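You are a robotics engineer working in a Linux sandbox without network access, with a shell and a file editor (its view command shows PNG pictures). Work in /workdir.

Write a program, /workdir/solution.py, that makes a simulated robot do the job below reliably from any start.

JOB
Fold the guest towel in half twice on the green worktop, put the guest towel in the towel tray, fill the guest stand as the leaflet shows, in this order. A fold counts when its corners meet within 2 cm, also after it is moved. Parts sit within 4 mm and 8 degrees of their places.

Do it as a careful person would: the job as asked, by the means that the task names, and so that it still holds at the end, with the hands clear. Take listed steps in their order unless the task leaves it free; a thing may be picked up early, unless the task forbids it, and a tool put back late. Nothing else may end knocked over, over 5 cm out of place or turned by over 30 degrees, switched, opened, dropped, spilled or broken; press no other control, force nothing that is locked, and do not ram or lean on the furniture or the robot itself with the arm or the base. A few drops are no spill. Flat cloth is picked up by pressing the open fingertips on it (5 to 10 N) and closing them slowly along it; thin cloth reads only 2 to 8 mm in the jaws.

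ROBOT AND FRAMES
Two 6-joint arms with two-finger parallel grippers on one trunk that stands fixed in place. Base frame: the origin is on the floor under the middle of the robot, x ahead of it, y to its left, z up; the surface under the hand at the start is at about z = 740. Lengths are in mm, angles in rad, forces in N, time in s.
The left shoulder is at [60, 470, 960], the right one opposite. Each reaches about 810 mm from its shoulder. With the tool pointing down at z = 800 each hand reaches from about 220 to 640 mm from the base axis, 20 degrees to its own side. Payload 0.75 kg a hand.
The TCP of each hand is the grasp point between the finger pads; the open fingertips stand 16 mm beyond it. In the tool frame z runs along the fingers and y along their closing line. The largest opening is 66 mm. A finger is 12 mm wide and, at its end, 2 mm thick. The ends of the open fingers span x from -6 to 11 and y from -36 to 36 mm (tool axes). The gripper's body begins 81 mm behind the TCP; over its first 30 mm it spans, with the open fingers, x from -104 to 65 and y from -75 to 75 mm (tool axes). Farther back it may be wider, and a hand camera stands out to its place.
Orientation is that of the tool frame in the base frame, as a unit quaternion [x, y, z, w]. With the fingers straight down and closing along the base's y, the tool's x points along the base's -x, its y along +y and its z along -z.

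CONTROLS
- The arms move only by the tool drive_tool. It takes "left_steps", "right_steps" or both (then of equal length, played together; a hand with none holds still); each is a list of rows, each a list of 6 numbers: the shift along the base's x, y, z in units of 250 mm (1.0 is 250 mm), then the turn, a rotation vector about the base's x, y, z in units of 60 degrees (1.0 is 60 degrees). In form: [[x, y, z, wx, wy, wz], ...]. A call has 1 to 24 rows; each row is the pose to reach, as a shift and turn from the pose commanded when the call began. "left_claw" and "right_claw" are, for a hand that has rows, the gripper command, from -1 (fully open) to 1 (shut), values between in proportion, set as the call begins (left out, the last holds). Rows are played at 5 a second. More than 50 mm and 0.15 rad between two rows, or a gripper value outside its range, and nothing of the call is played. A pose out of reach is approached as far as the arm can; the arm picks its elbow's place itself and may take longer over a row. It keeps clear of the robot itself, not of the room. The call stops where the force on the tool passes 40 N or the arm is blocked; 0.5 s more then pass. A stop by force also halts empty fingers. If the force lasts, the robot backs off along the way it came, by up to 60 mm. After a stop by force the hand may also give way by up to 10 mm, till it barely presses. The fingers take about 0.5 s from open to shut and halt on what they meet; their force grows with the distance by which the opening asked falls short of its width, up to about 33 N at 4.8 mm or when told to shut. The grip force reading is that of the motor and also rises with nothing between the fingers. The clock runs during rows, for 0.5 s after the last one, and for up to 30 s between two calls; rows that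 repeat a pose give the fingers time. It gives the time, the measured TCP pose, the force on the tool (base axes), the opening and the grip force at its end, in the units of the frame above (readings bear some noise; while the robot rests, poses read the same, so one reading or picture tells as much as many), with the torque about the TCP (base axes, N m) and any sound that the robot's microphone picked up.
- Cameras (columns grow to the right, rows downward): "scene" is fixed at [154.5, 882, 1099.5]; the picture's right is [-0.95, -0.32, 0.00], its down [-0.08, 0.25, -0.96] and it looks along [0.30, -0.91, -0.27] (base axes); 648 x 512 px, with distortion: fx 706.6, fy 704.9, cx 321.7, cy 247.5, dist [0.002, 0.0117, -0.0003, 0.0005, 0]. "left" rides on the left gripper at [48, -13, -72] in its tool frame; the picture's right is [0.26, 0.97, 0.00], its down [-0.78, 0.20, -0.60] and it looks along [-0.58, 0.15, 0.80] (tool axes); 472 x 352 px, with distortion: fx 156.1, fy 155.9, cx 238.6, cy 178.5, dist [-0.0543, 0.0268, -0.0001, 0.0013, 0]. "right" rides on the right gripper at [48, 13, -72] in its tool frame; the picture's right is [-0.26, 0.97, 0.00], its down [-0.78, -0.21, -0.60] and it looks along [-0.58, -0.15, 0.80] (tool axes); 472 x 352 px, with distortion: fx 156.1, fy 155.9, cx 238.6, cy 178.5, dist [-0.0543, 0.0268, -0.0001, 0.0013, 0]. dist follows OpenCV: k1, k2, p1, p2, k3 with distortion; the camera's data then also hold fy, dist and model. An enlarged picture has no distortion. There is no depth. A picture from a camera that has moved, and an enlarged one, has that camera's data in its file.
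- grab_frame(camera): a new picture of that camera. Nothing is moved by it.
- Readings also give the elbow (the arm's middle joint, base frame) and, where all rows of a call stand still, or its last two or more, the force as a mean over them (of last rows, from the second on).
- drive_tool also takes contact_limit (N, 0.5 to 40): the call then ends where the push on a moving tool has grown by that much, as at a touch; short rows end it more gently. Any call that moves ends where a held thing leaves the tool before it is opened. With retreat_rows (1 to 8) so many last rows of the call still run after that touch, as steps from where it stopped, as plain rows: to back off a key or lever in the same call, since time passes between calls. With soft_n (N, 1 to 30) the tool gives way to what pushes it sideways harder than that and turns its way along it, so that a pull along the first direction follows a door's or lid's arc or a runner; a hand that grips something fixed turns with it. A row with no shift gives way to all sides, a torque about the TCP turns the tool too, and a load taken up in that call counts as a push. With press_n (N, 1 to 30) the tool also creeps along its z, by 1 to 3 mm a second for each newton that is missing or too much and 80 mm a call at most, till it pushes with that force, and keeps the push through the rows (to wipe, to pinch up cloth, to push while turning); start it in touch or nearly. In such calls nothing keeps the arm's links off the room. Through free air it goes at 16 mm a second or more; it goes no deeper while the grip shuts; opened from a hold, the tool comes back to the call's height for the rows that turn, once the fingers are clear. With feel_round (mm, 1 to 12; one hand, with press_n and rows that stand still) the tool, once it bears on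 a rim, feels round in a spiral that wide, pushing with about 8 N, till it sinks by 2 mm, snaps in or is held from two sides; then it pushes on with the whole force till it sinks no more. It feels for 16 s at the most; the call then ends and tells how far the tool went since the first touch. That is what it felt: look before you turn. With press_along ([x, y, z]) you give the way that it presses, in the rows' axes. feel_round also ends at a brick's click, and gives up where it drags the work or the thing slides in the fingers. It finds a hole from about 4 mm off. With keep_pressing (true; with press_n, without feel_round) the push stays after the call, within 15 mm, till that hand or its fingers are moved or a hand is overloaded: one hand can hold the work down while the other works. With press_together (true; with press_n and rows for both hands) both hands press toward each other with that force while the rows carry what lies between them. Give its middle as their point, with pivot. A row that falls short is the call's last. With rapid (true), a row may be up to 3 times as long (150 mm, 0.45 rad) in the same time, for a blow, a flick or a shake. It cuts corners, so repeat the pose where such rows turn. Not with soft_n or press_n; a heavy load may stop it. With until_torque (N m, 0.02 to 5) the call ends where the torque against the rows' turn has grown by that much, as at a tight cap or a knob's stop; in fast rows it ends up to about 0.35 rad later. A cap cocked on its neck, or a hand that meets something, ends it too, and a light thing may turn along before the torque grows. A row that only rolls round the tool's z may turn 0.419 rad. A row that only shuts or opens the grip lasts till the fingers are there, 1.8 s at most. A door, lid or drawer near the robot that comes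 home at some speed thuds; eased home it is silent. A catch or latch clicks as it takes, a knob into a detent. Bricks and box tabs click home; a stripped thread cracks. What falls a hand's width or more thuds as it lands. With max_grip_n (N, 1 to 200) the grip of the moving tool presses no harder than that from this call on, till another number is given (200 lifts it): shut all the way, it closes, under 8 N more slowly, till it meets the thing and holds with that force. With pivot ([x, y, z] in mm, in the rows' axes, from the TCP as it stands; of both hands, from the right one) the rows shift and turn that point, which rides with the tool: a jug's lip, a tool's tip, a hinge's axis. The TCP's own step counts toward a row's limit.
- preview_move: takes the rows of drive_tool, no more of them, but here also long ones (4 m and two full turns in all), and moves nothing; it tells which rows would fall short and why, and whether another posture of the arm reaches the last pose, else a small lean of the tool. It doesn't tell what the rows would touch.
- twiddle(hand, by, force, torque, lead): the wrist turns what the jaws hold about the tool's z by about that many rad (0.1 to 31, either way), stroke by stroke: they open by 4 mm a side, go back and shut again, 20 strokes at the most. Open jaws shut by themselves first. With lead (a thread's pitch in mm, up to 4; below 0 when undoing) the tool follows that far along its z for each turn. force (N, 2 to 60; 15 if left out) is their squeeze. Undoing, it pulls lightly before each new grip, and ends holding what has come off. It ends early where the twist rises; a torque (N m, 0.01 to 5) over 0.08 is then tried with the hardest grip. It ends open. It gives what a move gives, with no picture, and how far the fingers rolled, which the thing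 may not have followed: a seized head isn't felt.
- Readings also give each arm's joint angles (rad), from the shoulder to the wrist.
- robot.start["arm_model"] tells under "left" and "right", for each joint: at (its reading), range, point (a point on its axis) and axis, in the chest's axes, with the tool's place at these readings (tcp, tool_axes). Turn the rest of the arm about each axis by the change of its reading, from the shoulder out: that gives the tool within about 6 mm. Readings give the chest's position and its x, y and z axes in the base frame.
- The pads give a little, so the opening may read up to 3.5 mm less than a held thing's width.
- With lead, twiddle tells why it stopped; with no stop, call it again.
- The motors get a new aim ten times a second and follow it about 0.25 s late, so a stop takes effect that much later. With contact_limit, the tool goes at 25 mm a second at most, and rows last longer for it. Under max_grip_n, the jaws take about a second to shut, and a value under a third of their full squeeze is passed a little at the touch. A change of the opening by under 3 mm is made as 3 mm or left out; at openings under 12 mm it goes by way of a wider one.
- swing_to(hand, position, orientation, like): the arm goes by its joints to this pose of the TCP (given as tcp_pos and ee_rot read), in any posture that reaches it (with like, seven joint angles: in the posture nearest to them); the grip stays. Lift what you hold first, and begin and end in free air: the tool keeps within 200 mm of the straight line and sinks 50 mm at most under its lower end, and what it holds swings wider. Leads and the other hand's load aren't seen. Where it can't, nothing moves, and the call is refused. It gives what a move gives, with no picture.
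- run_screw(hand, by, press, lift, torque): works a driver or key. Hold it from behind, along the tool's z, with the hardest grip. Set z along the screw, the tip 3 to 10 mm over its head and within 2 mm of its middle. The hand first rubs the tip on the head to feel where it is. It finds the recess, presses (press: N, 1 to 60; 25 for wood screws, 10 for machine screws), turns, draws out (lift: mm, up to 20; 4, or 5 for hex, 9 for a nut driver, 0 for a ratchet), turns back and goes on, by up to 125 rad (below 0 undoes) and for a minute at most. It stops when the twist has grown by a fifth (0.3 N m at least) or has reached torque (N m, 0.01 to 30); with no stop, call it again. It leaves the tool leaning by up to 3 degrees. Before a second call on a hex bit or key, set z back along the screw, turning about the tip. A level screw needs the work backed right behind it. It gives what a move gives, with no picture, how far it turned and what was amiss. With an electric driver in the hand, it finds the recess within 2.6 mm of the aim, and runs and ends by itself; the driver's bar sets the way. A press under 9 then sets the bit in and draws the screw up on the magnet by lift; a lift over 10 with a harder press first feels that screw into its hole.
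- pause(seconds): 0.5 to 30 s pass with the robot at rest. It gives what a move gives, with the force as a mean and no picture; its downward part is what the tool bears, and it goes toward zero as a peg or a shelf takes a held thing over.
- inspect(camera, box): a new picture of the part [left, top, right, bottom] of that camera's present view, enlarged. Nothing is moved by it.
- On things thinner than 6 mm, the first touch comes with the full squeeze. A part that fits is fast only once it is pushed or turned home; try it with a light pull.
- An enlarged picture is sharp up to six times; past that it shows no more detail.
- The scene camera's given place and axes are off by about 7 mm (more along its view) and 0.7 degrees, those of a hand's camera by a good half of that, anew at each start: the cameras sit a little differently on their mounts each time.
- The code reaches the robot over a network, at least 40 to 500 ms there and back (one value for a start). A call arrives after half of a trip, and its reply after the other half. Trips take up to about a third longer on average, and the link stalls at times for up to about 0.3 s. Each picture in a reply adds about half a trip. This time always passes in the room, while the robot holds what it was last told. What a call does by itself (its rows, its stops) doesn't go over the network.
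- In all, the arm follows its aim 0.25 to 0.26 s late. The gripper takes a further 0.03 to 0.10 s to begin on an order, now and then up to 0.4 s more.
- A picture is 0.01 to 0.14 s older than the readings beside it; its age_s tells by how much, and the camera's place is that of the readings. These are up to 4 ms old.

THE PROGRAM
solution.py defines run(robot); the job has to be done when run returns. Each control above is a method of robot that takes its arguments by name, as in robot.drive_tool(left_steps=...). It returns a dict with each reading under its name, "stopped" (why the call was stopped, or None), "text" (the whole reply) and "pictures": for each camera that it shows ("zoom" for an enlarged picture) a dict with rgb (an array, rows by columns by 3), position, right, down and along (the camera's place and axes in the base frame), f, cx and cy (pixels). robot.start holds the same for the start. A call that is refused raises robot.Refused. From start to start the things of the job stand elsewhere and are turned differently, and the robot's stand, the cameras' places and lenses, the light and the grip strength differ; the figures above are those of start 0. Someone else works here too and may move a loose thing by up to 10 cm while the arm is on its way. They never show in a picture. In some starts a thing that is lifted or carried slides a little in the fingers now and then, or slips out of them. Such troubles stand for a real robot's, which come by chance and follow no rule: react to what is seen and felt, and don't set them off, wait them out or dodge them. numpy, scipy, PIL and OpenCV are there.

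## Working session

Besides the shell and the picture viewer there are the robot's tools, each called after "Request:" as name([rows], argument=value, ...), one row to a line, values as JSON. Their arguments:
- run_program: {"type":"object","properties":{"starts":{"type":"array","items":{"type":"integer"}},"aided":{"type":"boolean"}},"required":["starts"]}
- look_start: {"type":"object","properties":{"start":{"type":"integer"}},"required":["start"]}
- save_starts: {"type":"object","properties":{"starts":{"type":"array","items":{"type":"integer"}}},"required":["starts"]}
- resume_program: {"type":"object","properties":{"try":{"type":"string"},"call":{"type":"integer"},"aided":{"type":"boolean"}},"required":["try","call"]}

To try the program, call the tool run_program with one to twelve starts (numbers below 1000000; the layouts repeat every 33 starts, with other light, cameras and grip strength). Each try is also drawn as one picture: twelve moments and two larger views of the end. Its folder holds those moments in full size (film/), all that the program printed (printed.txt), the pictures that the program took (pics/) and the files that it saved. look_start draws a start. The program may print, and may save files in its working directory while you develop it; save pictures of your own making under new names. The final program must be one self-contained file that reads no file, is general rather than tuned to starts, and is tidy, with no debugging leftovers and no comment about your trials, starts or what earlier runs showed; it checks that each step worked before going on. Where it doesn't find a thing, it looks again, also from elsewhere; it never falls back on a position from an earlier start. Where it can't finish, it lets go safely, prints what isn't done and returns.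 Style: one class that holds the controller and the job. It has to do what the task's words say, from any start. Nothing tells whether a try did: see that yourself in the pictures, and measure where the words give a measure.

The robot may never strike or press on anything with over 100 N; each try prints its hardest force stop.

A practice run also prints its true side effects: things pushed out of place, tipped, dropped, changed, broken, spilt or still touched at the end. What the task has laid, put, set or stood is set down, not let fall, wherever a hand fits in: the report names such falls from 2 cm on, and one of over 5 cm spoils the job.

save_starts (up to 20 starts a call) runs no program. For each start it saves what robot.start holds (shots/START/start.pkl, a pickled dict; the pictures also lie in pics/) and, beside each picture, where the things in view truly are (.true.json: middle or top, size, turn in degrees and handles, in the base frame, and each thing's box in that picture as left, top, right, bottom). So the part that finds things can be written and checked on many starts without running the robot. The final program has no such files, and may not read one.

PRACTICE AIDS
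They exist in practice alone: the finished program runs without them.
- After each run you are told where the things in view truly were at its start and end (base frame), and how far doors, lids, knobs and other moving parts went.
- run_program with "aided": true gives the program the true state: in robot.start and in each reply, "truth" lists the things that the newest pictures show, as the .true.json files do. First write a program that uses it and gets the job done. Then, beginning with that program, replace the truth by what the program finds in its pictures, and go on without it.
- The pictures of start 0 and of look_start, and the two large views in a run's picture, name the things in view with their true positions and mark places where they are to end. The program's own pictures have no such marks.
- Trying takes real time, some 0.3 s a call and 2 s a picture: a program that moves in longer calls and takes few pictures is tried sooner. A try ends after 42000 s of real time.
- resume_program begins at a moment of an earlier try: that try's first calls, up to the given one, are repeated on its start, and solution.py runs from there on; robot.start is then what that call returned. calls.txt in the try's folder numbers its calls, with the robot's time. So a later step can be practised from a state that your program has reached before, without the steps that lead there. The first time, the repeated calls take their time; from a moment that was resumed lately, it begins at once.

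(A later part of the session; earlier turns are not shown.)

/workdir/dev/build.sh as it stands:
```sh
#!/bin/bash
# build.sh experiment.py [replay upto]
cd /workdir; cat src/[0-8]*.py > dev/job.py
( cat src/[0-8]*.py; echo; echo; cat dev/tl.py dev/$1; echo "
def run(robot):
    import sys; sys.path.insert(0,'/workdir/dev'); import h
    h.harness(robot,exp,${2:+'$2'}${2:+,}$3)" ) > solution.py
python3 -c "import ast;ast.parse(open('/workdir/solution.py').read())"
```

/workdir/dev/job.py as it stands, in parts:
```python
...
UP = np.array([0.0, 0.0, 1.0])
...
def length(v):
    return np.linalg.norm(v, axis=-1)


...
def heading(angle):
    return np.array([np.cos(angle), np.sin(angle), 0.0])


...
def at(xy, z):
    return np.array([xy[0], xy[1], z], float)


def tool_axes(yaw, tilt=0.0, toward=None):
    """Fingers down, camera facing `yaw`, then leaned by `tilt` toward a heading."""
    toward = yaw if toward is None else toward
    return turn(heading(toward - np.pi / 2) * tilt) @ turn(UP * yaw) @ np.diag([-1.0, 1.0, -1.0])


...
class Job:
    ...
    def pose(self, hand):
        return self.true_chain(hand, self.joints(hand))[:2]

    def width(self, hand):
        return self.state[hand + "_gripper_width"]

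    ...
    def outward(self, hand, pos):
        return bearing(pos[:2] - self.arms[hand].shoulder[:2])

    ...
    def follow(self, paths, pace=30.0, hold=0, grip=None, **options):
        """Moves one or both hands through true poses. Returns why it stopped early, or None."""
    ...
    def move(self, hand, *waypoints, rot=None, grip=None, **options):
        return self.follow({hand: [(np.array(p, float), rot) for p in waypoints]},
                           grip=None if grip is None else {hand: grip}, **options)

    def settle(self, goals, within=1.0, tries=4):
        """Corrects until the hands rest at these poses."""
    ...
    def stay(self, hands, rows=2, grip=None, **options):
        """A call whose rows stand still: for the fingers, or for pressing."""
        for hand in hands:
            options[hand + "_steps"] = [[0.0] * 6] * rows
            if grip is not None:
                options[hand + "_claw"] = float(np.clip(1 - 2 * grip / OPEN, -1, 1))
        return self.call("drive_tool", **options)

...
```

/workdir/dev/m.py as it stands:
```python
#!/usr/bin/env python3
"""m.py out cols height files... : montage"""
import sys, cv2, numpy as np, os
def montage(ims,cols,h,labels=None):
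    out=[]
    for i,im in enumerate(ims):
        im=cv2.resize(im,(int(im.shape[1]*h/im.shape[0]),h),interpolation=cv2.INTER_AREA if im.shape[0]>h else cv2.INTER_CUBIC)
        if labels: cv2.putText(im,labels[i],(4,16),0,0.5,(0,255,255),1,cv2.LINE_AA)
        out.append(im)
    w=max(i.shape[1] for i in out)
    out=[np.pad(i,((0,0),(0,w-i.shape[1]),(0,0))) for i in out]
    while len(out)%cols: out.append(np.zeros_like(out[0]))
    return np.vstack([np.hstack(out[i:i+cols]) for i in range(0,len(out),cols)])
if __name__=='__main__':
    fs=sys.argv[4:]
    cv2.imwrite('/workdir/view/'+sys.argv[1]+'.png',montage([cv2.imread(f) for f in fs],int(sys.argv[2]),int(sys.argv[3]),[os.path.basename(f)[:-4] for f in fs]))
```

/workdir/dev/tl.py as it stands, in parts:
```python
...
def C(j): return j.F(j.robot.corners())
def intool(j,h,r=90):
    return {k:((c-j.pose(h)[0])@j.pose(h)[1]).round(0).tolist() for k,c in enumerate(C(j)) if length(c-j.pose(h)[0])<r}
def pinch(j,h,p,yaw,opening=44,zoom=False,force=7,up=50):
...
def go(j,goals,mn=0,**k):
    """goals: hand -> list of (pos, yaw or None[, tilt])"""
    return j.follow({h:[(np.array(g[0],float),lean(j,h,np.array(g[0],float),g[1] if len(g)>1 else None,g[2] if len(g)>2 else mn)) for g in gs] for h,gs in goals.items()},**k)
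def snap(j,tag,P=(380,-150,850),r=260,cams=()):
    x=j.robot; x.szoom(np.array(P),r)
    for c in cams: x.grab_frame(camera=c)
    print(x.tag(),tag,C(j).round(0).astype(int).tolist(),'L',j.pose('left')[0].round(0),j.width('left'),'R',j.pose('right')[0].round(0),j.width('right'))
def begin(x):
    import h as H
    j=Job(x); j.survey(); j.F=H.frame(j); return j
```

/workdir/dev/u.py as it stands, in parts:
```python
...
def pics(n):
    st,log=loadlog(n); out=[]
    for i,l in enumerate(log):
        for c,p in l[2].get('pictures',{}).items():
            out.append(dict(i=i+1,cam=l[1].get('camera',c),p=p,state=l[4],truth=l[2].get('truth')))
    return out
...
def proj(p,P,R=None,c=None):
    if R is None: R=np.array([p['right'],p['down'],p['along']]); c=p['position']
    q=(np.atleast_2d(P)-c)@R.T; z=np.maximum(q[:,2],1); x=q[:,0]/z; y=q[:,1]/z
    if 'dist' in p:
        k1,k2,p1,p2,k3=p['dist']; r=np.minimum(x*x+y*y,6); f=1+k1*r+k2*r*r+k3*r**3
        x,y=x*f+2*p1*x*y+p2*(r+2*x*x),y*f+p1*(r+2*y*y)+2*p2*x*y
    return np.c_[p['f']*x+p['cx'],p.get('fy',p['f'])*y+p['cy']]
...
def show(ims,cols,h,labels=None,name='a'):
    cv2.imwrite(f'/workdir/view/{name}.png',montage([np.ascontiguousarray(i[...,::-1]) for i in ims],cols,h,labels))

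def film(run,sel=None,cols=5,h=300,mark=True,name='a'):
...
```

Request:
run_program(starts=[4,14,15,23], aided=true)

```text
start 4: the program ran to its end; ended at 84 s after 58 calls; force stops 0; side effects: none; picture: runs/011_start4/film.png
truly, at the start (base frame, mm): guest towel middle [474.0, -171.0, 764.0], its own corners [[396.0, -208.0, 743.0], [502.0, -227.0, 743.0], [617.0, -169.0, 743.0], [404.0, -200.0, 793.0]], 23% lying open; green worktop top [607.0, -73.0, 740.0], turned -90.0 degrees; towel tray top [499.0, -496.0, 744.0], turned -59.0 degrees; cotton pot middle [292.0, 43.0, 761.0], turned 37.0 degrees; guest tumbler middle [488.0, 435.0, 776.0], turned 45.0 degrees; wrapped guest soap middle [406.0, 27.0, 754.0], turned -135.0 degrees; blue miniature middle [322.0, 257.0, 777.0], turned -44.0 degrees; yellow miniature middle [310.0, 111.0, 777.0], turned 1.0 degrees; red miniature middle [548.0, 43.0, 777.0], turned 83.0 degrees; purple miniature middle [450.0, 335.0, 777.0], turned 93.0 degrees; pot lid middle [419.0, 261.0, 747.0], turned -15.0 degrees; tumbler cover middle [404.0, 144.0, 747.0], turned 151.0 degrees; guest stand middle [545.0, 272.0, 751.0], turned -90.0 degrees; towel tray middle [499.0, -496.0, 752.0], turned -59.0 degrees
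truly, at the end (base frame, mm): guest towel middle [500.0, -174.0, 760.0], its own corners [[400.0, -208.0, 743.0], [502.0, -233.0, 743.0], [662.0, -196.0, 743.0], [447.0, -193.0, 800.0]], 27% lying open; green worktop top [607.0, -73.0, 740.0], turned -90.0 degrees; towel tray top [499.0, -496.0, 744.0], turned -59.0 degrees; cotton pot middle [292.0, 43.0, 761.0], turned 37.0 degrees; guest tumbler middle [488.0, 435.0, 776.0], turned 45.0 degrees; wrapped guest soap middle [406.0, 27.0, 754.0], turned -135.0 degrees; blue miniature middle [322.0, 257.0, 777.0], turned -44.0 degrees; yellow miniature middle [310.0, 111.0, 777.0], turned 1.0 degrees; red miniature middle [548.0, 43.0, 777.0], turned 83.0 degrees; purple miniature middle [450.0, 335.0, 777.0], turned 93.0 degrees; pot lid middle [419.0, 261.0, 747.0], turned -15.0 degrees; tumbler cover middle [404.0, 144.0, 747.0], turned 151.0 degrees; towel tray middle [499.0, -496.0, 752.0], turned -59.0 degrees; guest stand middle [545.0, 272.0, 751.0], turned -90.0 degrees

start 14: the program ran to its end; ended at 89 s after 61 calls; force stops 0; side effects: guest towel is still touched; picture: runs/011_start14/film.png
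truly, at the start (base frame, mm): guest towel middle [505.0, -153.0, 764.0], its own corners [[419.0, -134.0, 743.0], [492.0, -215.0, 743.0], [624.0, -237.0, 743.0], [432.0, -121.0, 789.0]], 23% lying open; green worktop top [624.0, -47.0, 740.0], turned -94.0 degrees; towel tray top [473.0, -384.0, 744.0], turned -85.0 degrees; cotton pot middle [448.0, 397.0, 761.0], turned 57.0 degrees; guest tumbler middle [327.0, 248.0, 776.0], turned 176.0 degrees; wrapped guest soap middle [587.0, 59.0, 754.0], turned -108.0 degrees; blue miniature middle [494.0, 144.0, 777.0], turned -106.0 degrees; yellow miniature middle [327.0, 153.0, 777.0], turned -177.0 degrees; red miniature middle [327.0, 425.0, 777.0], turned 93.0 degrees; purple miniature middle [408.0, 302.0, 777.0], turned 169.0 degrees; pot lid middle [420.0, 128.0, 747.0], turned -172.0 degrees; tumbler cover middle [427.0, 223.0, 747.0], turned -85.0 degrees; guest stand middle [587.0, 301.0, 751.0], turned -94.0 degrees; towel tray middle [473.0, -384.0, 752.0], turned -85.0 degrees
truly, at the end (base frame, mm): guest towel middle [324.0, -95.0, 757.0], its own corners [[284.0, 94.0, 812.0], [310.0, 7.0, 742.0], [269.0, -323.0, 744.0], [502.0, -184.0, 743.0]], 55% lying open; green worktop top [624.0, -47.0, 740.0], turned -94.0 degrees; towel tray top [473.0, -384.0, 744.0], turned -85.0 degrees; cotton pot middle [448.0, 397.0, 761.0], turned 57.0 degrees; guest tumbler middle [327.0, 248.0, 776.0], turned 176.0 degrees; wrapped guest soap middle [587.0, 59.0, 754.0], turned -108.0 degrees; blue miniature middle [494.0, 144.0, 777.0], turned -106.0 degrees; yellow miniature middle [327.0, 153.0, 777.0], turned -177.0 degrees; purple miniature middle [408.0, 302.0, 777.0], turned 169.0 degrees; pot lid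 middle [420.0, 128.0, 747.0], turned -172.0 degrees; tumbler cover middle [427.0, 223.0, 747.0], turned -85.0 degrees; towel tray middle [473.0, -384.0, 752.0], turned -85.0 degrees; guest stand middle [587.0, 301.0, 751.0], turned -94.0 degrees

start 15: the program ran to its end; ended at 109 s after 65 calls; force stops 0; side effects: guest towel is still touched; picture: runs/011_start15/film.png
truly, at the start (base frame, mm): guest towel middle [465.0, -126.0, 761.0], its own corners [[384.0, -141.0, 743.0], [479.0, -195.0, 744.0], [592.0, -187.0, 743.0], [387.0, -112.0, 786.0]], 26% lying open; green worktop top [552.0, -39.0, 740.0], turned -87.0 degrees; towel tray top [513.0, -457.0, 744.0], turned -116.0 degrees; cotton pot middle [281.0, 520.0, 761.0], turned -73.0 degrees; guest tumbler middle [374.0, 479.0, 776.0], turned -99.0 degrees; wrapped guest soap middle [444.0, 63.0, 754.0], turned 85.0 degrees; blue miniature middle [261.0, 110.0, 777.0], turned 145.0 degrees; yellow miniature middle [496.0, 485.0, 777.0], turned -25.0 degrees; red miniature middle [283.0, 169.0, 777.0], turned 124.0 degrees; purple miniature middle [272.0, 342.0, 777.0], turned -156.0 degrees; pot lid middle [271.0, 249.0, 747.0], turned 38.0 degrees; tumbler cover middle [338.0, 51.0, 747.0], turned -78.0 degrees; guest stand middle [473.0, 302.0, 751.0], turned -87.0 degrees; leaflet middle [713.0, 290.0, 873.0], turned -72.0 degrees
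truly, at the end (base frame, mm): guest towel middle [305.0, -50.0, 758.0], its own corners [[268.0, 149.0, 766.0], [377.0, -4.0, 743.0], [369.0, -202.0, 768.0], [412.0, -182.0, 743.0]], 34% lying open; green worktop top [552.0, -39.0, 740.0], turned -87.0 degrees; towel tray top [513.0, -457.0, 744.0], turned -116.0 degrees; cotton pot middle [281.0, 520.0, 761.0], turned -73.0 degrees; guest tumbler middle [374.0, 479.0, 776.0], turned -99.0 degrees; wrapped guest soap middle [444.0, 63.0, 754.0], turned 85.0 degrees; blue miniature middle [261.0, 110.0, 777.0], turned 145.0 degrees; yellow miniature middle [496.0, 485.0, 777.0], turned -25.0 degrees; purple miniature middle [272.0, 342.0, 777.0], turned -156.0 degrees; tumbler cover middle [353.0, 71.0, 747.0], turned -84.0 degrees; guest stand middle [473.0, 302.0, 751.0], turned -87.0 degrees; towel tray middle [513.0, -457.0, 752.0], turned -116.0 degrees

start 23: the program ran to its end; ended at 138 s after 82 calls; force stops 0; side effects: guest towel is still touched; picture: runs/011_start23/film.png
truly, at the start (base frame, mm): guest towel middle [444.0, -161.0, 764.0], its own corners [[362.0, -134.0, 743.0], [428.0, -222.0, 743.0], [550.0, -260.0, 743.0], [375.0, -118.0, 787.0]], 23% lying open; green worktop top [583.0, -62.0, 740.0], turned -90.0 degrees; cotton pot middle [447.0, 467.0, 761.0], turned -105.0 degrees; guest tumbler middle [285.0, 275.0, 776.0], turned 76.0 degrees; wrapped guest soap middle [439.0, 62.0, 754.0], turned -52.0 degrees; blue miniature middle [481.0, 125.0, 777.0], turned -104.0 degrees; yellow miniature middle [617.0, 145.0, 777.0], turned -107.0 degrees; red miniature middle [584.0, 84.0, 777.0], turned 73.0 degrees; purple miniature middle [347.0, 320.0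, 777.0], turned 98.0 degrees; pot lid middle [357.0, 171.0, 747.0], turned -113.0 degrees; tumbler cover middle [343.0, 3.0, 747.0], turned 16.0 degrees; guest stand middle [525.0, 284.0, 751.0], turned -90.0 degrees
truly, at the end (base frame, mm): guest towel middle [305.0, -58.0, 759.0], its own corners [[252.0, 94.0, 771.0], [292.0, 9.0, 742.0], [328.0, -231.0, 757.0], [442.0, -190.0, 743.0]], 39% lying open; green worktop top [583.0, -62.0, 740.0], turned -90.0 degrees; towel tray top [451.0, -480.0, 744.0], turned -59.0 degrees; cotton pot middle [447.0, 467.0, 761.0], turned -105.0 degrees; guest tumbler middle [285.0, 275.0, 776.0], turned 76.0 degrees; wrapped guest soap middle [439.0, 62.0, 754.0], turned -52.0 degrees; blue miniature middle [481.0, 125.0, 777.0], turned -104.0 degrees; yellow miniature middle [617.0, 145.0, 777.0], turned -107.0 degrees; red miniature middle [584.0, 84.0, 777.0], turned 73.0 degrees; purple miniature middle [347.0, 320.0, 777.0], turned 98.0 degrees; pot lid middle [357.0, 171.0, 747.0], turned -113.0 degrees; tumbler cover middle [348.0, 7.0, 747.0], turned 12.0 degrees; guest stand middle [525.0, 284.0, 751.0], turned -90.0 degrees; towel tray middle [451.0, -480.0, 752.0], turned -59.0 degrees
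```

```bash
cd /workdir/dev && cut -c1-230 ../runs/011_*/out.txt; python3 -c "
from u import *
film(['11_14','11_15','11_23'],lambda q:q['i']>18,cols=6,h=260)"
```

```text
[30 t41 r66] right pinch tilt 0.08 [ 0.3 -0.4  5.2] [ 0.4 -3.6  5.1] w 2.3 {2: [4.0, -2.0, 34.0]}
[33 t48 r93] hang [[304, -55, 770], [316, -139, 880], [329, -88, 1216], [253, -37, 1004]] L [ 300.  251. 1020.] 66.0 R [ 310.  -91. 1231.] 1.8
[38 t57 r129] tail [[313, -65, 743], [375, -204, 743], [541, -241, 959], [434, -192, 766]] L [276.  19. 918.] 66.0 R [ 524. -239.  979.] 1.8
[50 t72 r203] left pinch tilt 0.28 [2.9 1.  2.9] [4.  3.4 3.1] w 3.2 {0: [22.0, -1.0, -8.0]}
[52 t76 r222] diag [[411, 36, 1029], [383, -17, 949], [435, -356, 1013], [415, -249, 786]] L [ 423.   23. 1035.] 3.0 R [ 421. -349. 1035.] 1.8
[54 t78 r233] diag2 [[413, 85, 1023], [390, 1, 948], [434, -364, 1005], [438, -222, 792]] L [ 419.   69. 1032.] 3.0 R [ 419. -359. 1030.] 1.8
[56 t83 r253] crown [[282, 94, 812], [303, -5, 743], [298, -364, 792], [497, -191, 743]] L [289.  75. 822.] 3.0 R [ 289. -362.  821.] 1.8
[61 t89 r283] crown2 [[280, 95, 812], [305, 8, 742], [264, -322, 744], [497, -183, 743]] L [289.  76. 821.] 3.0 R [ 296. -223.  973.] 66.0
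[61 t89 r283] end
[33 t52 r96] right pinch tilt 0.04 [ 0.9 -1.   2.5] [ 1.7 -1.   2.2] w 4.2 {2: [2.0, -2.0, 31.0]}
[36 t59 r128] hang [[318, 6, 793], [276, -151, 900], [328, -85, 1220], [344, -4, 1011]] L [ 299.  250. 1020.] 65.7 R [ 308.  -93. 1232.] 4.0
[41 t68 r170] tail [[358, -20, 743], [432, -200, 745], [544, -242, 965], [596, -254, 746]] L [312.  60. 916.] 65.7 R [ 524. -240.  979.] 4.0
[53 t88 r281] left pinch tilt 0.20 [ 2.3 -1.4  2.9] [3.  1.8 2.3] w 6.8 {0: [70.0, -32.0, 24.0]}
[55 t93 r308] diag [[377, 67, 968], [410, -24, 889], [442, -350, 1018], [449, -228, 814]] L [ 423.   24. 1035.] 6.8 R [ 420. -347. 1035.] 4.0
[57 t95 r322] diag2 [[371, 110, 962], [412, -34, 888], [442, -360, 1012], [439, -194, 839]] L [ 415.   65. 1031.] 6.6 R [ 419. -356. 1029.] 4.3
[60 t102 r354] crown [[277, 136, 755], [369, -34, 743], [307, -365, 791], [438, -189, 743]] L [289.  71. 813.] 6.1 R [ 289. -360.  814.] 3.2
[65 t108 r396] crown2 [[269, 148, 766], [378, -5, 743], [370, -203, 768], [413, -183, 743]] L [290.  73. 811.] 5.9 R [ 295. -219.  972.] 66.0
[65 t108 r396] end
  STOP 38 stopped in row 4 (right hand): the held thing left the tool; the commanded pose is now the measured one
[38 t56 r96] right pinch tilt 0.00 [ 1.5 -2.2  1.5] [ 0.1 -6.   1.9] w 0.0 {2: [-4.0, -30.0, 47.0]}
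  STOP 44 stopped in row 5 (right hand): the held thing left the tool; the commanded pose is now the measured one
[44 t71 r140] right pinch tilt 0.00 [ 2.  -3.5  1.5] [ 2.5 -8.5  1.8] w 0.0 {2: [-9.0, -37.0, 49.0]}
[53 t90 r210] right pinch tilt 0.00 [ 3.1 -0.6  1.8] [ 3.3 -4.3  2. ] w 2.5 {2: [3.0, -8.0, 29.0]}
[56 t96 r241] hang [[307, -15, 781], [347, -109, 886], [330, -85, 1213], [260, -74, 1022]] L [ 300.  250. 1021.] 66.0 R [ 311.  -89. 1231.] 2.5
[61 t106 r283] tail [[344, -70, 743], [358, -229, 744], [538, -241, 961], [465, -173, 777]] L [304.  11. 906.] 66.0 R [ 522. -238.  980.] 2.4
[71 t120 r351] left pinch tilt 0.36 [4.  0.9 4. ] [7.1 1.3 3.9] w 5.2 {0: [49.0, 3.0, 26.0]}
[73 t124 r371] diag [[389, 45, 986], [393, -8, 924], [439, -354, 1012], [436, -114, 989]] L [ 422.   24. 1033.] 5.1 R [ 421. -349. 1032.] 2.4
[75 t126 r386] diag2 [[381, 74, 985], [388, -13, 939], [443, -362, 1008], [412, -230, 810]] L [ 419.   65. 1034.] 5.1 R [ 421. -359. 1030.] 2.5
[77 t132 r414] crown [[256, 92, 772], [289, -15, 743], [303, -362, 799], [460, -203, 743]] L [291.  75. 822.] 5.0 R [ 286. -359.  822.] 2.5
[82 t137 r446] crown2 [[253, 96, 771], [294, 11, 742], [331, -229, 757], [445, -187, 743]] L [290.  78. 818.] 5.0 R [ 295. -223.  973.] 66.0
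[82 t137 r446] end
[32 t41 r74] right pinch tilt 0.16 [1.7 1.  4.4] [3.2 2.3 3. ] w 0.0 {2: [-28.0, -33.0, 56.0]}
[40 t53 r120] right pinch tilt 0.24 [0.9 0.2 6.9] [3.3 0.7 6.5] w 0.0 {2: [-17.0, -43.0, 57.0]}
[50 t66 r167] right pinch tilt 0.36 [ 2.6 -3.1  8.3] [ 5.  -3.8  8. ] w 0.0 {2: [-2.0, -50.0, 49.0]}
[53 t73 r180] hang [[404, -207, 743], [506, -232, 743], [666, -196, 743], [451, -192, 800]] L [ 300.  250. 1021.] 66.1 R [ 309.  -90. 1231.] 0.0
[58 t84 r193] tail [[404, -207, 743], [506, -232, 743], [666, -196, 743], [451, -192, 800]] L [319. -48. 799.] 66.1 R [ 524. -240.  980.] 0.0
Traceback (most recent call last):
  File "/workdir/dev/h.py", line 51, in harness
    try: fn(x)
         ~~^^^
  File "solution.py", line 743, in exp
    if pinch(j,'left',p,j.outward('left',p),zoom=True): break
       ~~~~~^^^^^^^^^^^^^^^^^^^^^^^^^^^^^^^^^^^^^^^^^^
  File "solution.py", line 696, in pinch
    if t is None: t=j.least_tilt(h,p+UP*40,yaw,yaw+np.pi); t=-t
                                                             ^^
TypeError: bad operand type for unary -: 'NoneType'
[58 t84 r193] end
```

View /workdir/view/a.png

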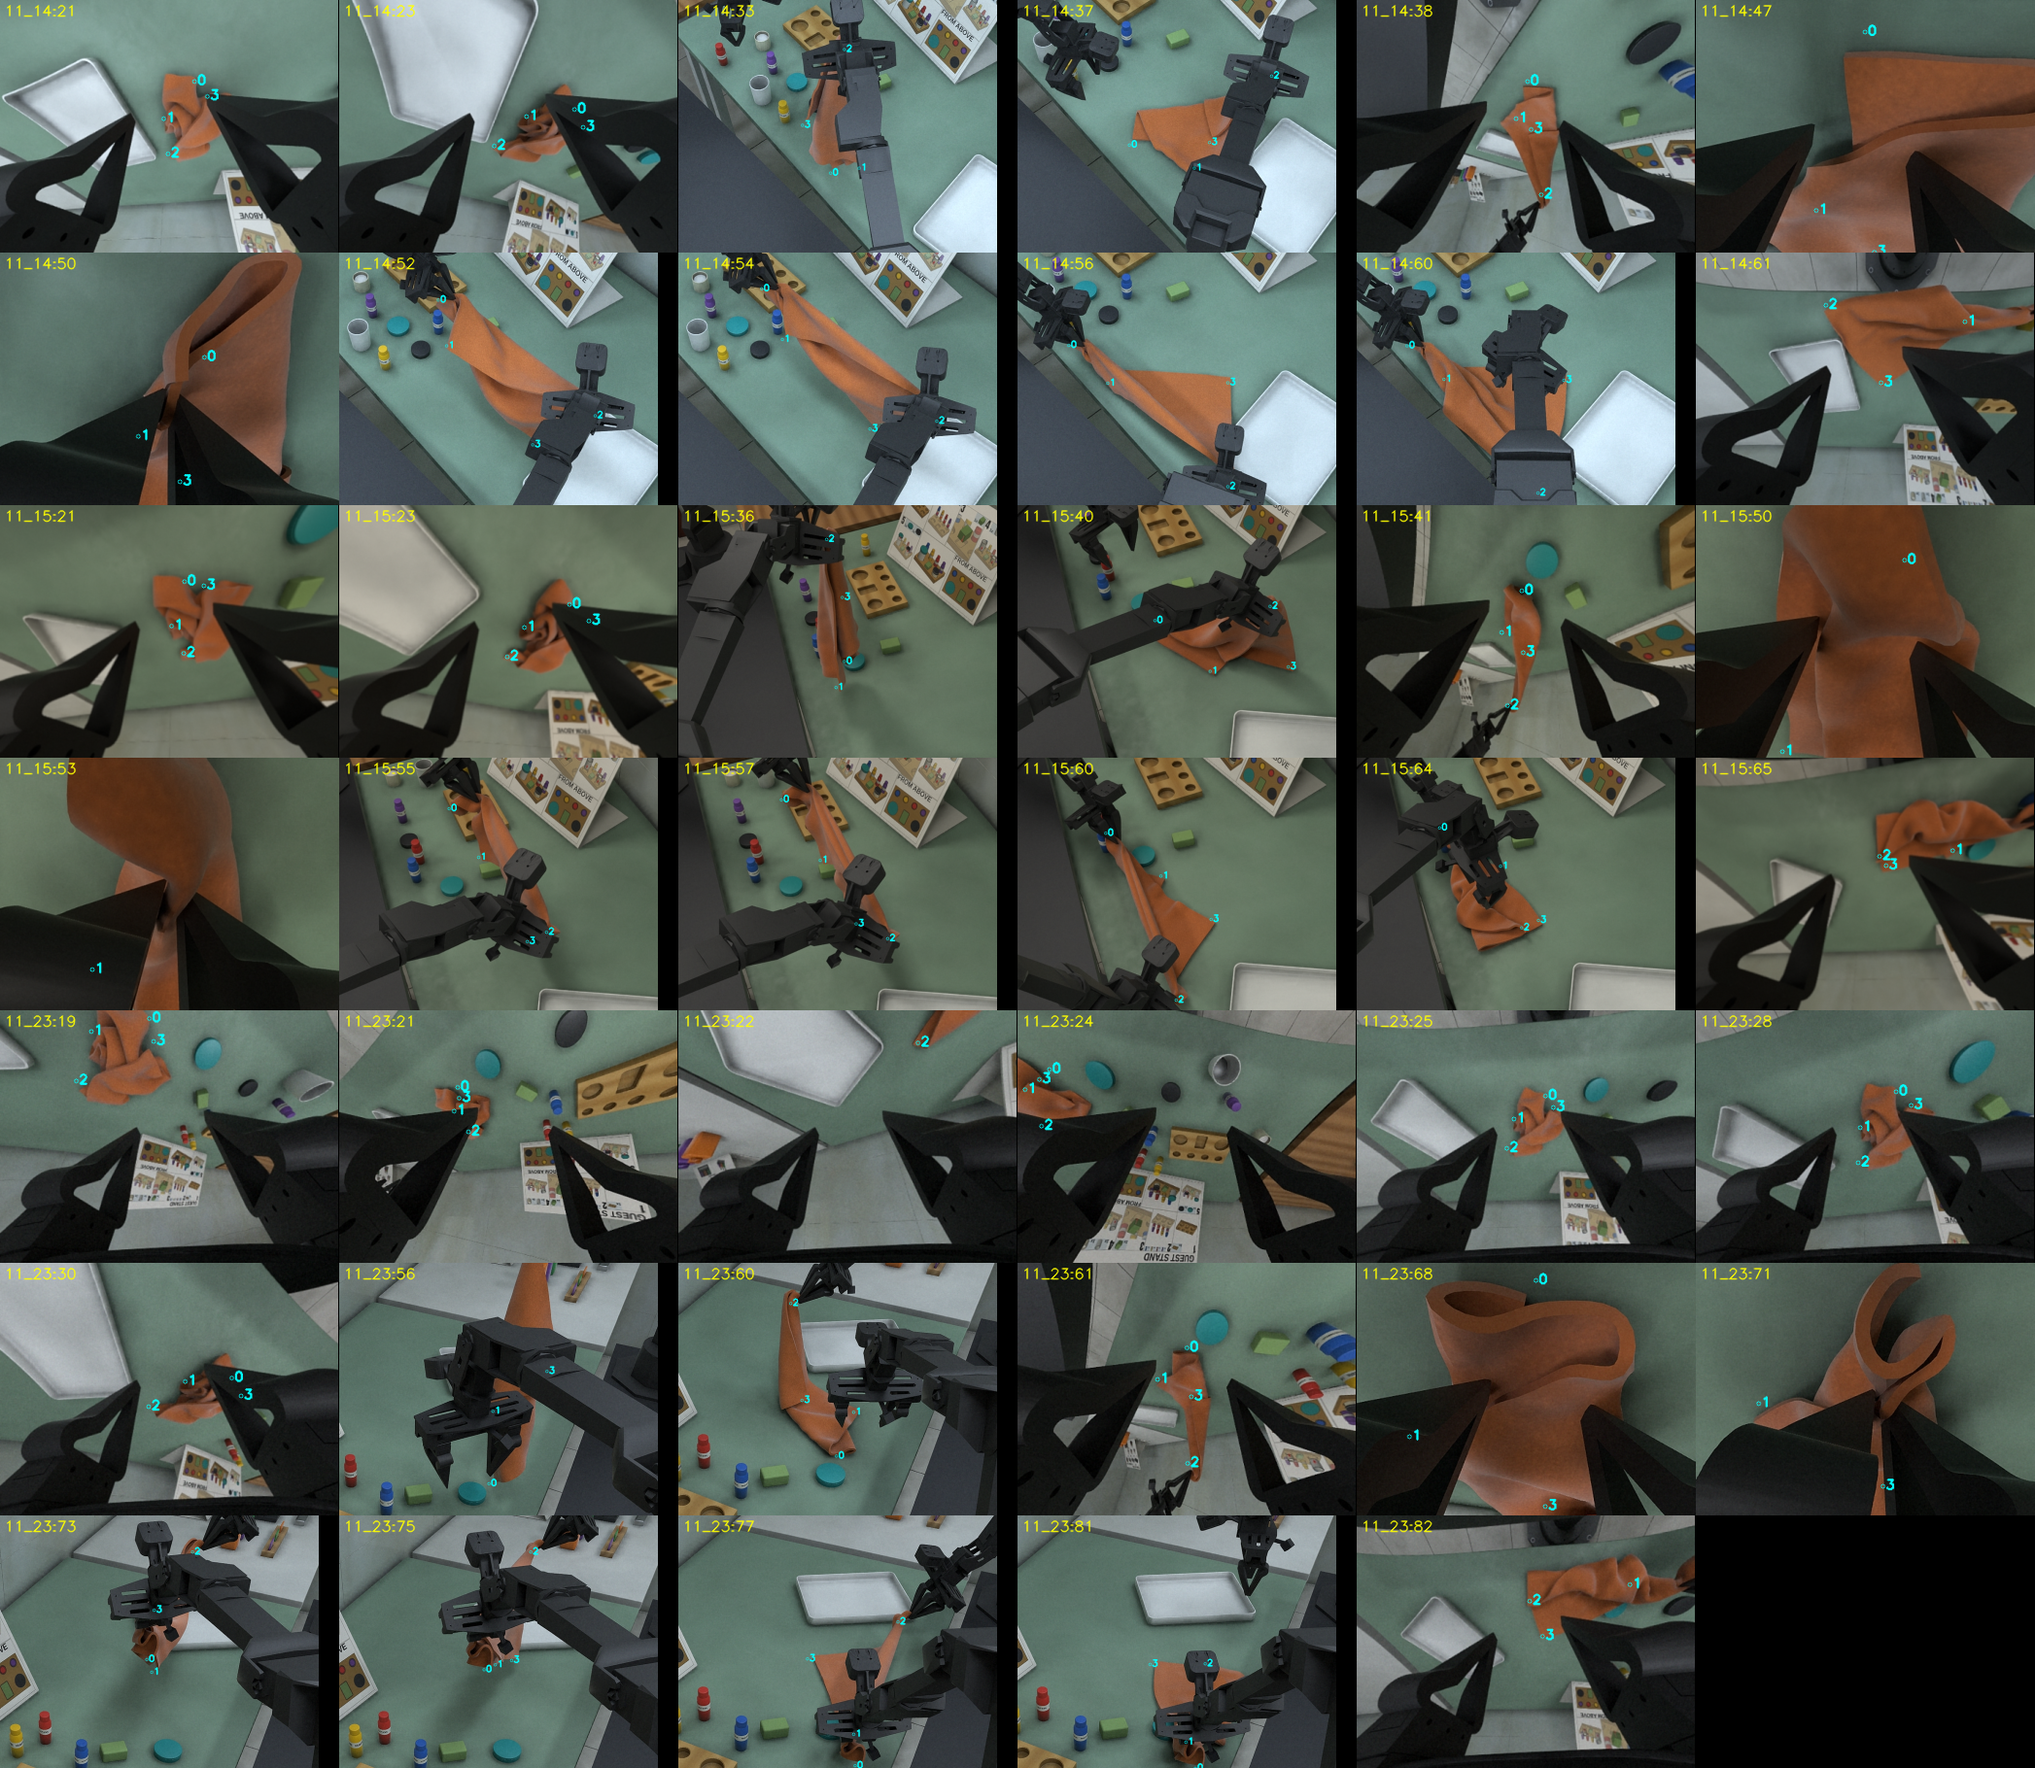

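```bash
cd /workdir/dev && cat > r1.py <<'E'
from u import *
def rectify(p,c,r=170,k=1.6,z=743):
    g=np.stack(np.meshgrid(c[1]+r-np.arange(int(2*r*k))/k,c[0]+r-np.arange(int(2*r*k))/k),-1)[...,::-1]
    P=np.dstack([g,np.full(g.shape[:2],z)]); uv=proj(p,P.reshape(-1,3)).reshape(g.shape).astype(np.float32)
    return cv2.remap(p['rgb'],uv,None,cv2.INTER_CUBIC)
if __name__=='__main__':
  ims=[]
  for r,i in [('11_14',21),('11_15',21),('11_23',19),('11_14',61),('11_15',65),('11_23',82)]:
    q=[q for q in pics(r) if q['i']==i][0]; t=[t for t in q['truth'] if t['name']=='guest towel'][0]
    ims.append(rectify(q['p'],np.array(t['own_corners']).mean(0),170 if i<30 else 230))
  show(ims,3,440)
E
python3 r1.py
```

```text
(no output)
```

View /workdir/view/a.png

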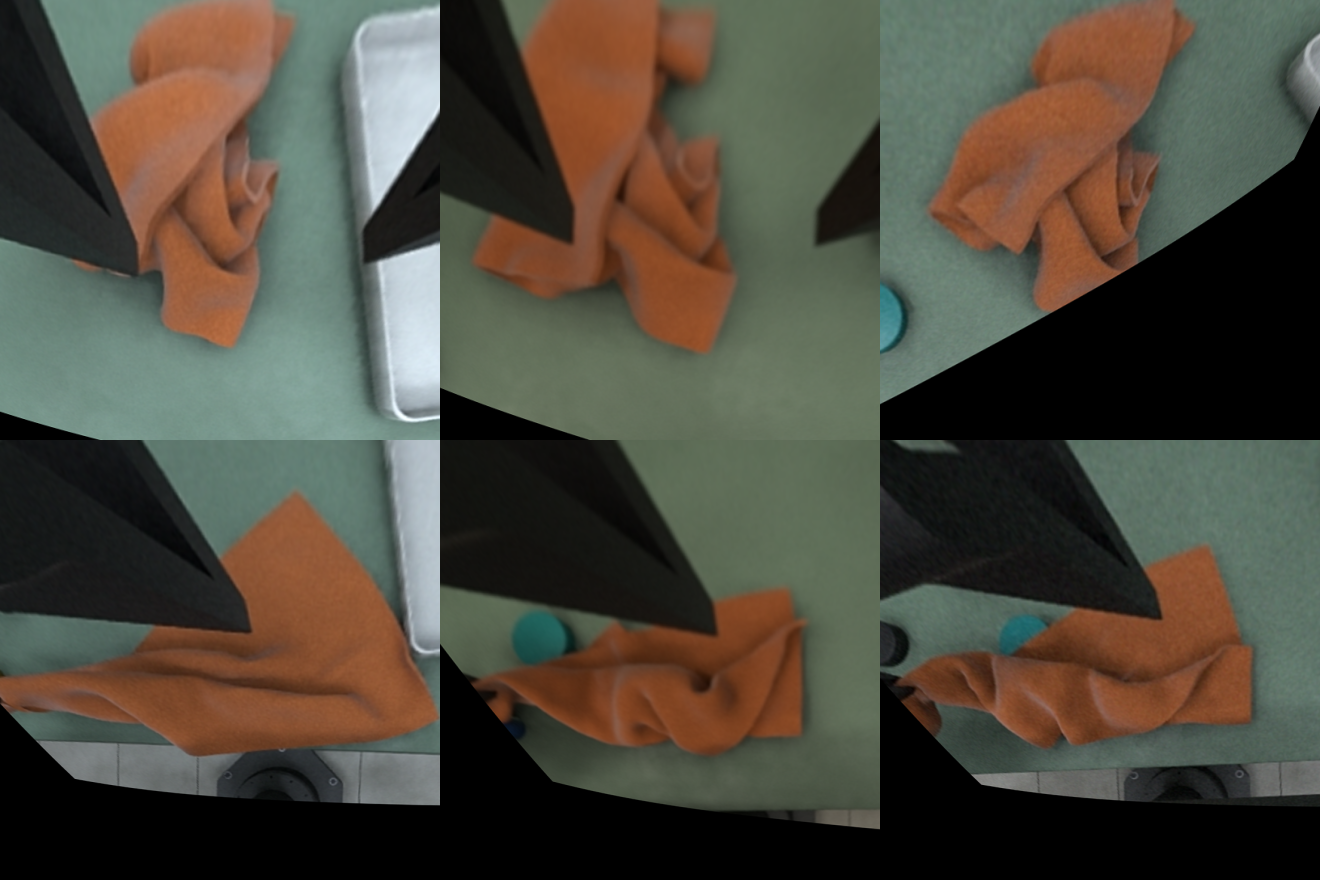

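```bash
cd /workdir/dev && cat >> tl.py <<'E'
OTHER={'left':'right','right':'left'}
def level(j,h,p,tilt=1.5): return (np.array(p,float),tool_axes(j.outward(h,np.array(p,float)),tilt))
def swap(j,h,Hp,tipz=960,depth=20):
    """h takes the lowest corner of what the other holds"""
    x=j.robot; g=OTHER[h]; o=j.outward(h,Hp); og=j.outward(g,Hp); R=tool_axes(o,1.5); side=heading(o+np.pi/2)
    j.move(h,at(Hp-heading(o)*230,tipz+30),rot=R,hold=3,grip=66,pace=40); x.grab_frame(camera=h)
    c=C(j); tip=c[c[:,2].argmin()]; P=j.pose(g)[0]; print(x.tag(),'hang',(c-P).round(0).tolist(),'w',j.width(g))
    j.move(g,P+UP*(tipz-tip[2]),hold=5); x.grab_frame(camera=h)
    c=C(j); tip=c[c[:,2].argmin()]
    j.move(h,tip-heading(o)*110+side*50+UP*30,rot=R,hold=2); x.grab_frame(camera=h)
    c=C(j); tip=c[c[:,2].argmin()]; goal=tip+UP*depth
    j.move(h,goal-heading(o)*55,rot=R,hold=1); j.settle({h:(goal-heading(o)*55,R)},2); x.grab_frame(camera=h)
    j.move(h,goal,rot=R,hold=1,pace=20); j.stay([h],2,grip=0); x.inspect(camera=h,box=[120,60,356,236])
    print(x.tag(),h,'took w',j.width(h),intool(j,h))
    return j.width(h)>0.3
def hand_on(j,h,Hp):
    x=j.robot; g=OTHER[h]; o=j.outward(h,Hp); og=j.outward(g,Hp); zg=j.pose(g)[0][2]; zh=j.pose(h)[0][2]; m=(zg+zh)/2
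    j.follow({h:[level(j,h,at(Hp-heading(o)*70,m),1.4),level(j,h,at(Hp-heading(o)*30,1310),1.3)],g:[level(j,g,at(Hp-heading(og)*70,m),1.2),level(j,g,at(Hp-heading(og)*80,1130),1.0)]},hold=1)
    j.stay([g],2,grip=66)
    j.follow({h:[level(j,h,at(Hp,1350),1.3)],g:[level(j,g,at(Hp-heading(og)*200,1080),1.2)]},hold=3)
E
cat > t5.py <<'E'
def exp(x):
    j=begin(x); c=C(j); mid=j.F(x.truths['guest towel']['centre']); Hp=np.array([400,-150,0.])
    go(j,{'left':[([300,250,1020],)]},pace=45)
    yaw=j.outward('right',mid); pinch(j,'right',mid,yaw,66,up=110)
    j.follow({'right':[level(j,'right',at(mid,1050),0.6),level(j,'right',at(Hp,1300),1.3)]},hold=2)
    swap(j,'left',Hp); hand_on(j,'left',Hp)
    swap(j,'right',Hp)
    c=C(j); print('dist',length(j.pose('left')[0]-j.pose('right')[0]))
    D=length(j.pose('left')[0]-j.pose('right')[0])
    L=np.array([300,-130,1030.]); u=heading(-0.35); n=heading(-0.35+np.pi/2)
    Lm=at(Hp-heading(j.outward('left',Hp))*100,1200); Rm=at(Hp+u*150,1050)
    go(j,{'left':[(Lm,None,1.1),(L,None,.7)],'right':[(Rm,None,1.1),(L+u*(D-10),None,.9)]},hold=3)
    snap(j,'diag',(480,-200,920))
    R=L+u*(D-10)
    path=[(-60,-50),(-20,-110),(50,-170),(130,-215)]
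    go(j,{'left':[(L+n*a+UP*b,None,.6) for a,b in path],'right':[(R+n*a+UP*b,None,.8) for a,b in path]},hold=2,pace=20)
    snap(j,'crown',(480,-200,800))
    p=j.pose('right')[0]; j.move('right',p-u*30-UP*35,hold=1)
    j.stay(['right'],2,grip=66); p=j.pose('right')[0]
    j.move('right',p+[0,-20,70]); j.move('right',[420,-330,980],rot=tool_axes(0.9,0),hold=2)
    snap(j,'crown2',(480,-200,800),cams=['right'])
E
./build.sh t5.py
```

```text
(no output)
```

Request:
run_program(starts=[4,14,15,12], aided=true)

```text
start 4: the program ran to its end; ended at 86 s after 73 calls; force stops 0; side effects: none; picture: runs/012_start4/film.png
truly, at the start (base frame, mm): guest towel middle [474.0, -171.0, 764.0], its own corners [[396.0, -208.0, 743.0], [502.0, -227.0, 743.0], [617.0, -169.0, 743.0], [404.0, -200.0, 793.0]], 23% lying open; green worktop top [607.0, -73.0, 740.0], turned -90.0 degrees; towel tray top [499.0, -496.0, 744.0], turned -59.0 degrees; cotton pot middle [292.0, 43.0, 761.0], turned 37.0 degrees; guest tumbler middle [488.0, 435.0, 776.0], turned 45.0 degrees; wrapped guest soap middle [406.0, 27.0, 754.0], turned -135.0 degrees; blue miniature middle [322.0, 257.0, 777.0], turned -44.0 degrees; yellow miniature middle [310.0, 111.0, 777.0], turned 1.0 degrees; red miniature middle [548.0, 43.0, 777.0], turned 83.0 degrees; purple miniature middle [450.0, 335.0, 777.0], turned 93.0 degrees; pot lid middle [419.0, 261.0, 747.0], turned -15.0 degrees; tumbler cover middle [404.0, 144.0, 747.0], turned 151.0 degrees; guest stand middle [545.0, 272.0, 751.0], turned -90.0 degrees; towel tray middle [499.0, -496.0, 752.0], turned -59.0 degrees
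truly, at the end (base frame, mm): guest towel middle [420.0, -120.0, 756.0], its own corners [[367.0, -124.0, 743.0], [493.0, -146.0, 743.0], [583.0, -98.0, 748.0], [331.0, -139.0, 773.0]], 32% lying open; green worktop top [607.0, -73.0, 740.0], turned -90.0 degrees; towel tray top [499.0, -496.0, 744.0], turned -59.0 degrees; cotton pot middle [292.0, 43.0, 761.0], turned 37.0 degrees; guest tumbler middle [488.0, 435.0, 776.0], turned 45.0 degrees; wrapped guest soap middle [406.0, 27.0, 754.0], turned -135.0 degrees; blue miniature middle [322.0, 257.0, 777.0], turned -44.0 degrees; yellow miniature middle [310.0, 111.0, 777.0], turned 1.0 degrees; red miniature middle [548.0, 43.0, 777.0], turned 83.0 degrees; purple miniature middle [450.0, 335.0, 777.0], turned 93.0 degrees; pot lid middle [419.0, 261.0, 747.0], turned -15.0 degrees; tumbler cover middle [404.0, 144.0, 747.0], turned 151.0 degrees; towel tray middle [499.0, -496.0, 752.0], turned -59.0 degrees

start 14: the program ran to its end; ended at 116 s after 84 calls; force stops 0; side effects: none; picture: runs/012_start14/film.png
truly, at the start (base frame, mm): guest towel middle [505.0, -153.0, 764.0], its own corners [[419.0, -134.0, 743.0], [492.0, -215.0, 743.0], [624.0, -237.0, 743.0], [432.0, -121.0, 789.0]], 23% lying open; green worktop top [624.0, -47.0, 740.0], turned -94.0 degrees; towel tray top [473.0, -384.0, 744.0], turned -85.0 degrees; cotton pot middle [448.0, 397.0, 761.0], turned 57.0 degrees; guest tumbler middle [327.0, 248.0, 776.0], turned 176.0 degrees; wrapped guest soap middle [587.0, 59.0, 754.0], turned -108.0 degrees; blue miniature middle [494.0, 144.0, 777.0], turned -106.0 degrees; yellow miniature middle [327.0, 153.0, 777.0], turned -177.0 degrees; red miniature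 middle [327.0, 425.0, 777.0], turned 93.0 degrees; purple miniature middle [408.0, 302.0, 777.0], turned 169.0 degrees; pot lid middle [420.0, 128.0, 747.0], turned -172.0 degrees; tumbler cover middle [427.0, 223.0, 747.0], turned -85.0 degrees; guest stand middle [587.0, 301.0, 751.0], turned -94.0 degrees; towel tray middle [473.0, -384.0, 752.0], turned -85.0 degrees
truly, at the end (base frame, mm): guest towel middle [382.0, -160.0, 755.0], its own corners [[375.0, -148.0, 743.0], [407.0, -282.0, 758.0], [405.0, -249.0, 743.0], [307.0, -119.0, 748.0]], 33% lying open; green worktop top [624.0, -47.0, 740.0], turned -94.0 degrees; towel tray top [473.0, -384.0, 744.0], turned -85.0 degrees; cotton pot middle [448.0, 397.0, 761.0], turned 57.0 degrees; guest tumbler middle [327.0, 248.0, 776.0], turned 176.0 degrees; wrapped guest soap middle [587.0, 59.0, 754.0], turned -108.0 degrees; blue miniature middle [494.0, 144.0, 777.0], turned -106.0 degrees; yellow miniature middle [327.0, 153.0, 777.0], turned -177.0 degrees; red miniature middle [327.0, 425.0, 777.0], turned 93.0 degrees; purple miniature middle [408.0, 302.0, 777.0], turned 169.0 degrees; pot lid middle [420.0, 128.0, 747.0], turned -172.0 degrees; tumbler cover middle [427.0, 223.0, 747.0], turned -85.0 degrees; towel tray middle [473.0, -384.0, 752.0], turned -85.0 degrees; guest stand middle [587.0, 301.0, 751.0], turned -94.0 degrees

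start 15: the program ran to its end; ended at 101 s after 67 calls; force stops 0; side effects: guest towel is still touched; picture: runs/012_start15/film.png
truly, at the start (base frame, mm): guest towel middle [465.0, -126.0, 761.0], its own corners [[384.0, -141.0, 743.0], [479.0, -195.0, 744.0], [592.0, -187.0, 743.0], [387.0, -112.0, 786.0]], 26% lying open; green worktop top [552.0, -39.0, 740.0], turned -87.0 degrees; towel tray top [513.0, -457.0, 744.0], turned -116.0 degrees; cotton pot middle [281.0, 520.0, 761.0], turned -73.0 degrees; guest tumbler middle [374.0, 479.0, 776.0], turned -99.0 degrees; wrapped guest soap middle [444.0, 63.0, 754.0], turned 85.0 degrees; blue miniature middle [261.0, 110.0, 777.0], turned 145.0 degrees; yellow miniature middle [496.0, 485.0, 777.0], turned -25.0 degrees; red miniature middle [283.0, 169.0, 777.0], turned 124.0 degrees; purple miniature middle [272.0, 342.0, 777.0], turned -156.0 degrees; pot lid middle [271.0, 249.0, 747.0], turned 38.0 degrees; tumbler cover middle [338.0, 51.0, 747.0], turned -78.0 degrees; guest stand middle [473.0, 302.0, 751.0], turned -87.0 degrees; leaflet middle [713.0, 290.0, 873.0], turned -72.0 degrees
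truly, at the end (base frame, mm): guest towel middle [295.0, -128.0, 764.0], its own corners [[340.0, -2.0, 793.0], [382.0, -171.0, 752.0], [262.0, -166.0, 743.0], [371.0, -178.0, 743.0]], 23% lying open; green worktop top [552.0, -39.0, 740.0], turned -87.0 degrees; towel tray top [513.0, -457.0, 744.0], turned -116.0 degrees; cotton pot middle [281.0, 520.0, 761.0], turned -73.0 degrees; guest tumbler middle [374.0, 479.0, 776.0], turned -99.0 degrees; blue miniature middle [261.0, 110.0, 777.0], turned 145.0 degrees; yellow miniature middle [496.0, 485.0, 777.0], turned -25.0 degrees; red miniature middle [283.0, 169.0, 777.0], turned 124.0 degrees; pot lid middle [271.0, 249.0, 747.0], turned 38.0 degrees; tumbler cover middle [338.0, 51.0, 747.0], turned -78.0 degrees; towel tray middle [513.0, -457.0, 752.0], turned -116.0 degrees; guest stand middle [473.0, 302.0, 751.0], turned -87.0 degrees

start 12: the program ran to its end; ended at 88 s after 70 calls; force stops 0; side effects: guest towel is still touched; picture: runs/012_start12/film.png
truly, at the start (base frame, mm): guest towel middle [522.0, -143.0, 764.0], its own corners [[445.0, -191.0, 743.0], [547.0, -199.0, 743.0], [674.0, -144.0, 743.0], [441.0, -168.0, 782.0]], 23% lying open; green worktop top [618.0, -61.0, 740.0], turned -86.0 degrees; towel tray top [570.0, -503.0, 744.0], turned -91.0 degrees; cotton pot middle [407.0, 178.0, 761.0], turned 84.0 degrees; guest tumbler middle [348.0, 439.0, 776.0], turned 110.0 degrees; wrapped guest soap middle [516.0, -10.0, 754.0], turned -125.0 degrees; blue miniature middle [521.0, 139.0, 777.0], turned -39.0 degrees; yellow miniature middle [358.0, 352.0, 777.0], turned -67.0 degrees; red miniature middle [517.0, 62.0, 777.0], turned -172.0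 degrees; purple miniature middle [313.0, 272.0, 777.0], turned -44.0 degrees; pot lid middle [357.0, 53.0, 747.0], turned 145.0 degrees; tumbler cover middle [399.0, 272.0, 747.0], turned 10.0 degrees; guest stand middle [534.0, 279.0, 751.0], turned -86.0 degrees
truly, at the end (base frame, mm): guest towel middle [350.0, -85.0, 944.0], its own corners [[326.0, -52.0, 1139.0], [318.0, -82.0, 915.0], [338.0, -91.0, 743.0], [340.0, 6.0, 833.0]], 10% lying open; green worktop top [618.0, -61.0, 740.0], turned -86.0 degrees; towel tray top [570.0, -503.0, 744.0], turned -91.0 degrees; guest tumbler middle [348.0, 439.0, 776.0], turned 110.0 degrees; wrapped guest soap middle [516.0, -10.0, 754.0], turned -125.0 degrees; blue miniature middle [521.0, 139.0, 777.0], turned -39.0 degrees; yellow miniature middle [358.0, 352.0, 777.0], turned -67.0 degrees; red miniature middle [517.0, 62.0, 777.0], turned -172.0 degrees
```

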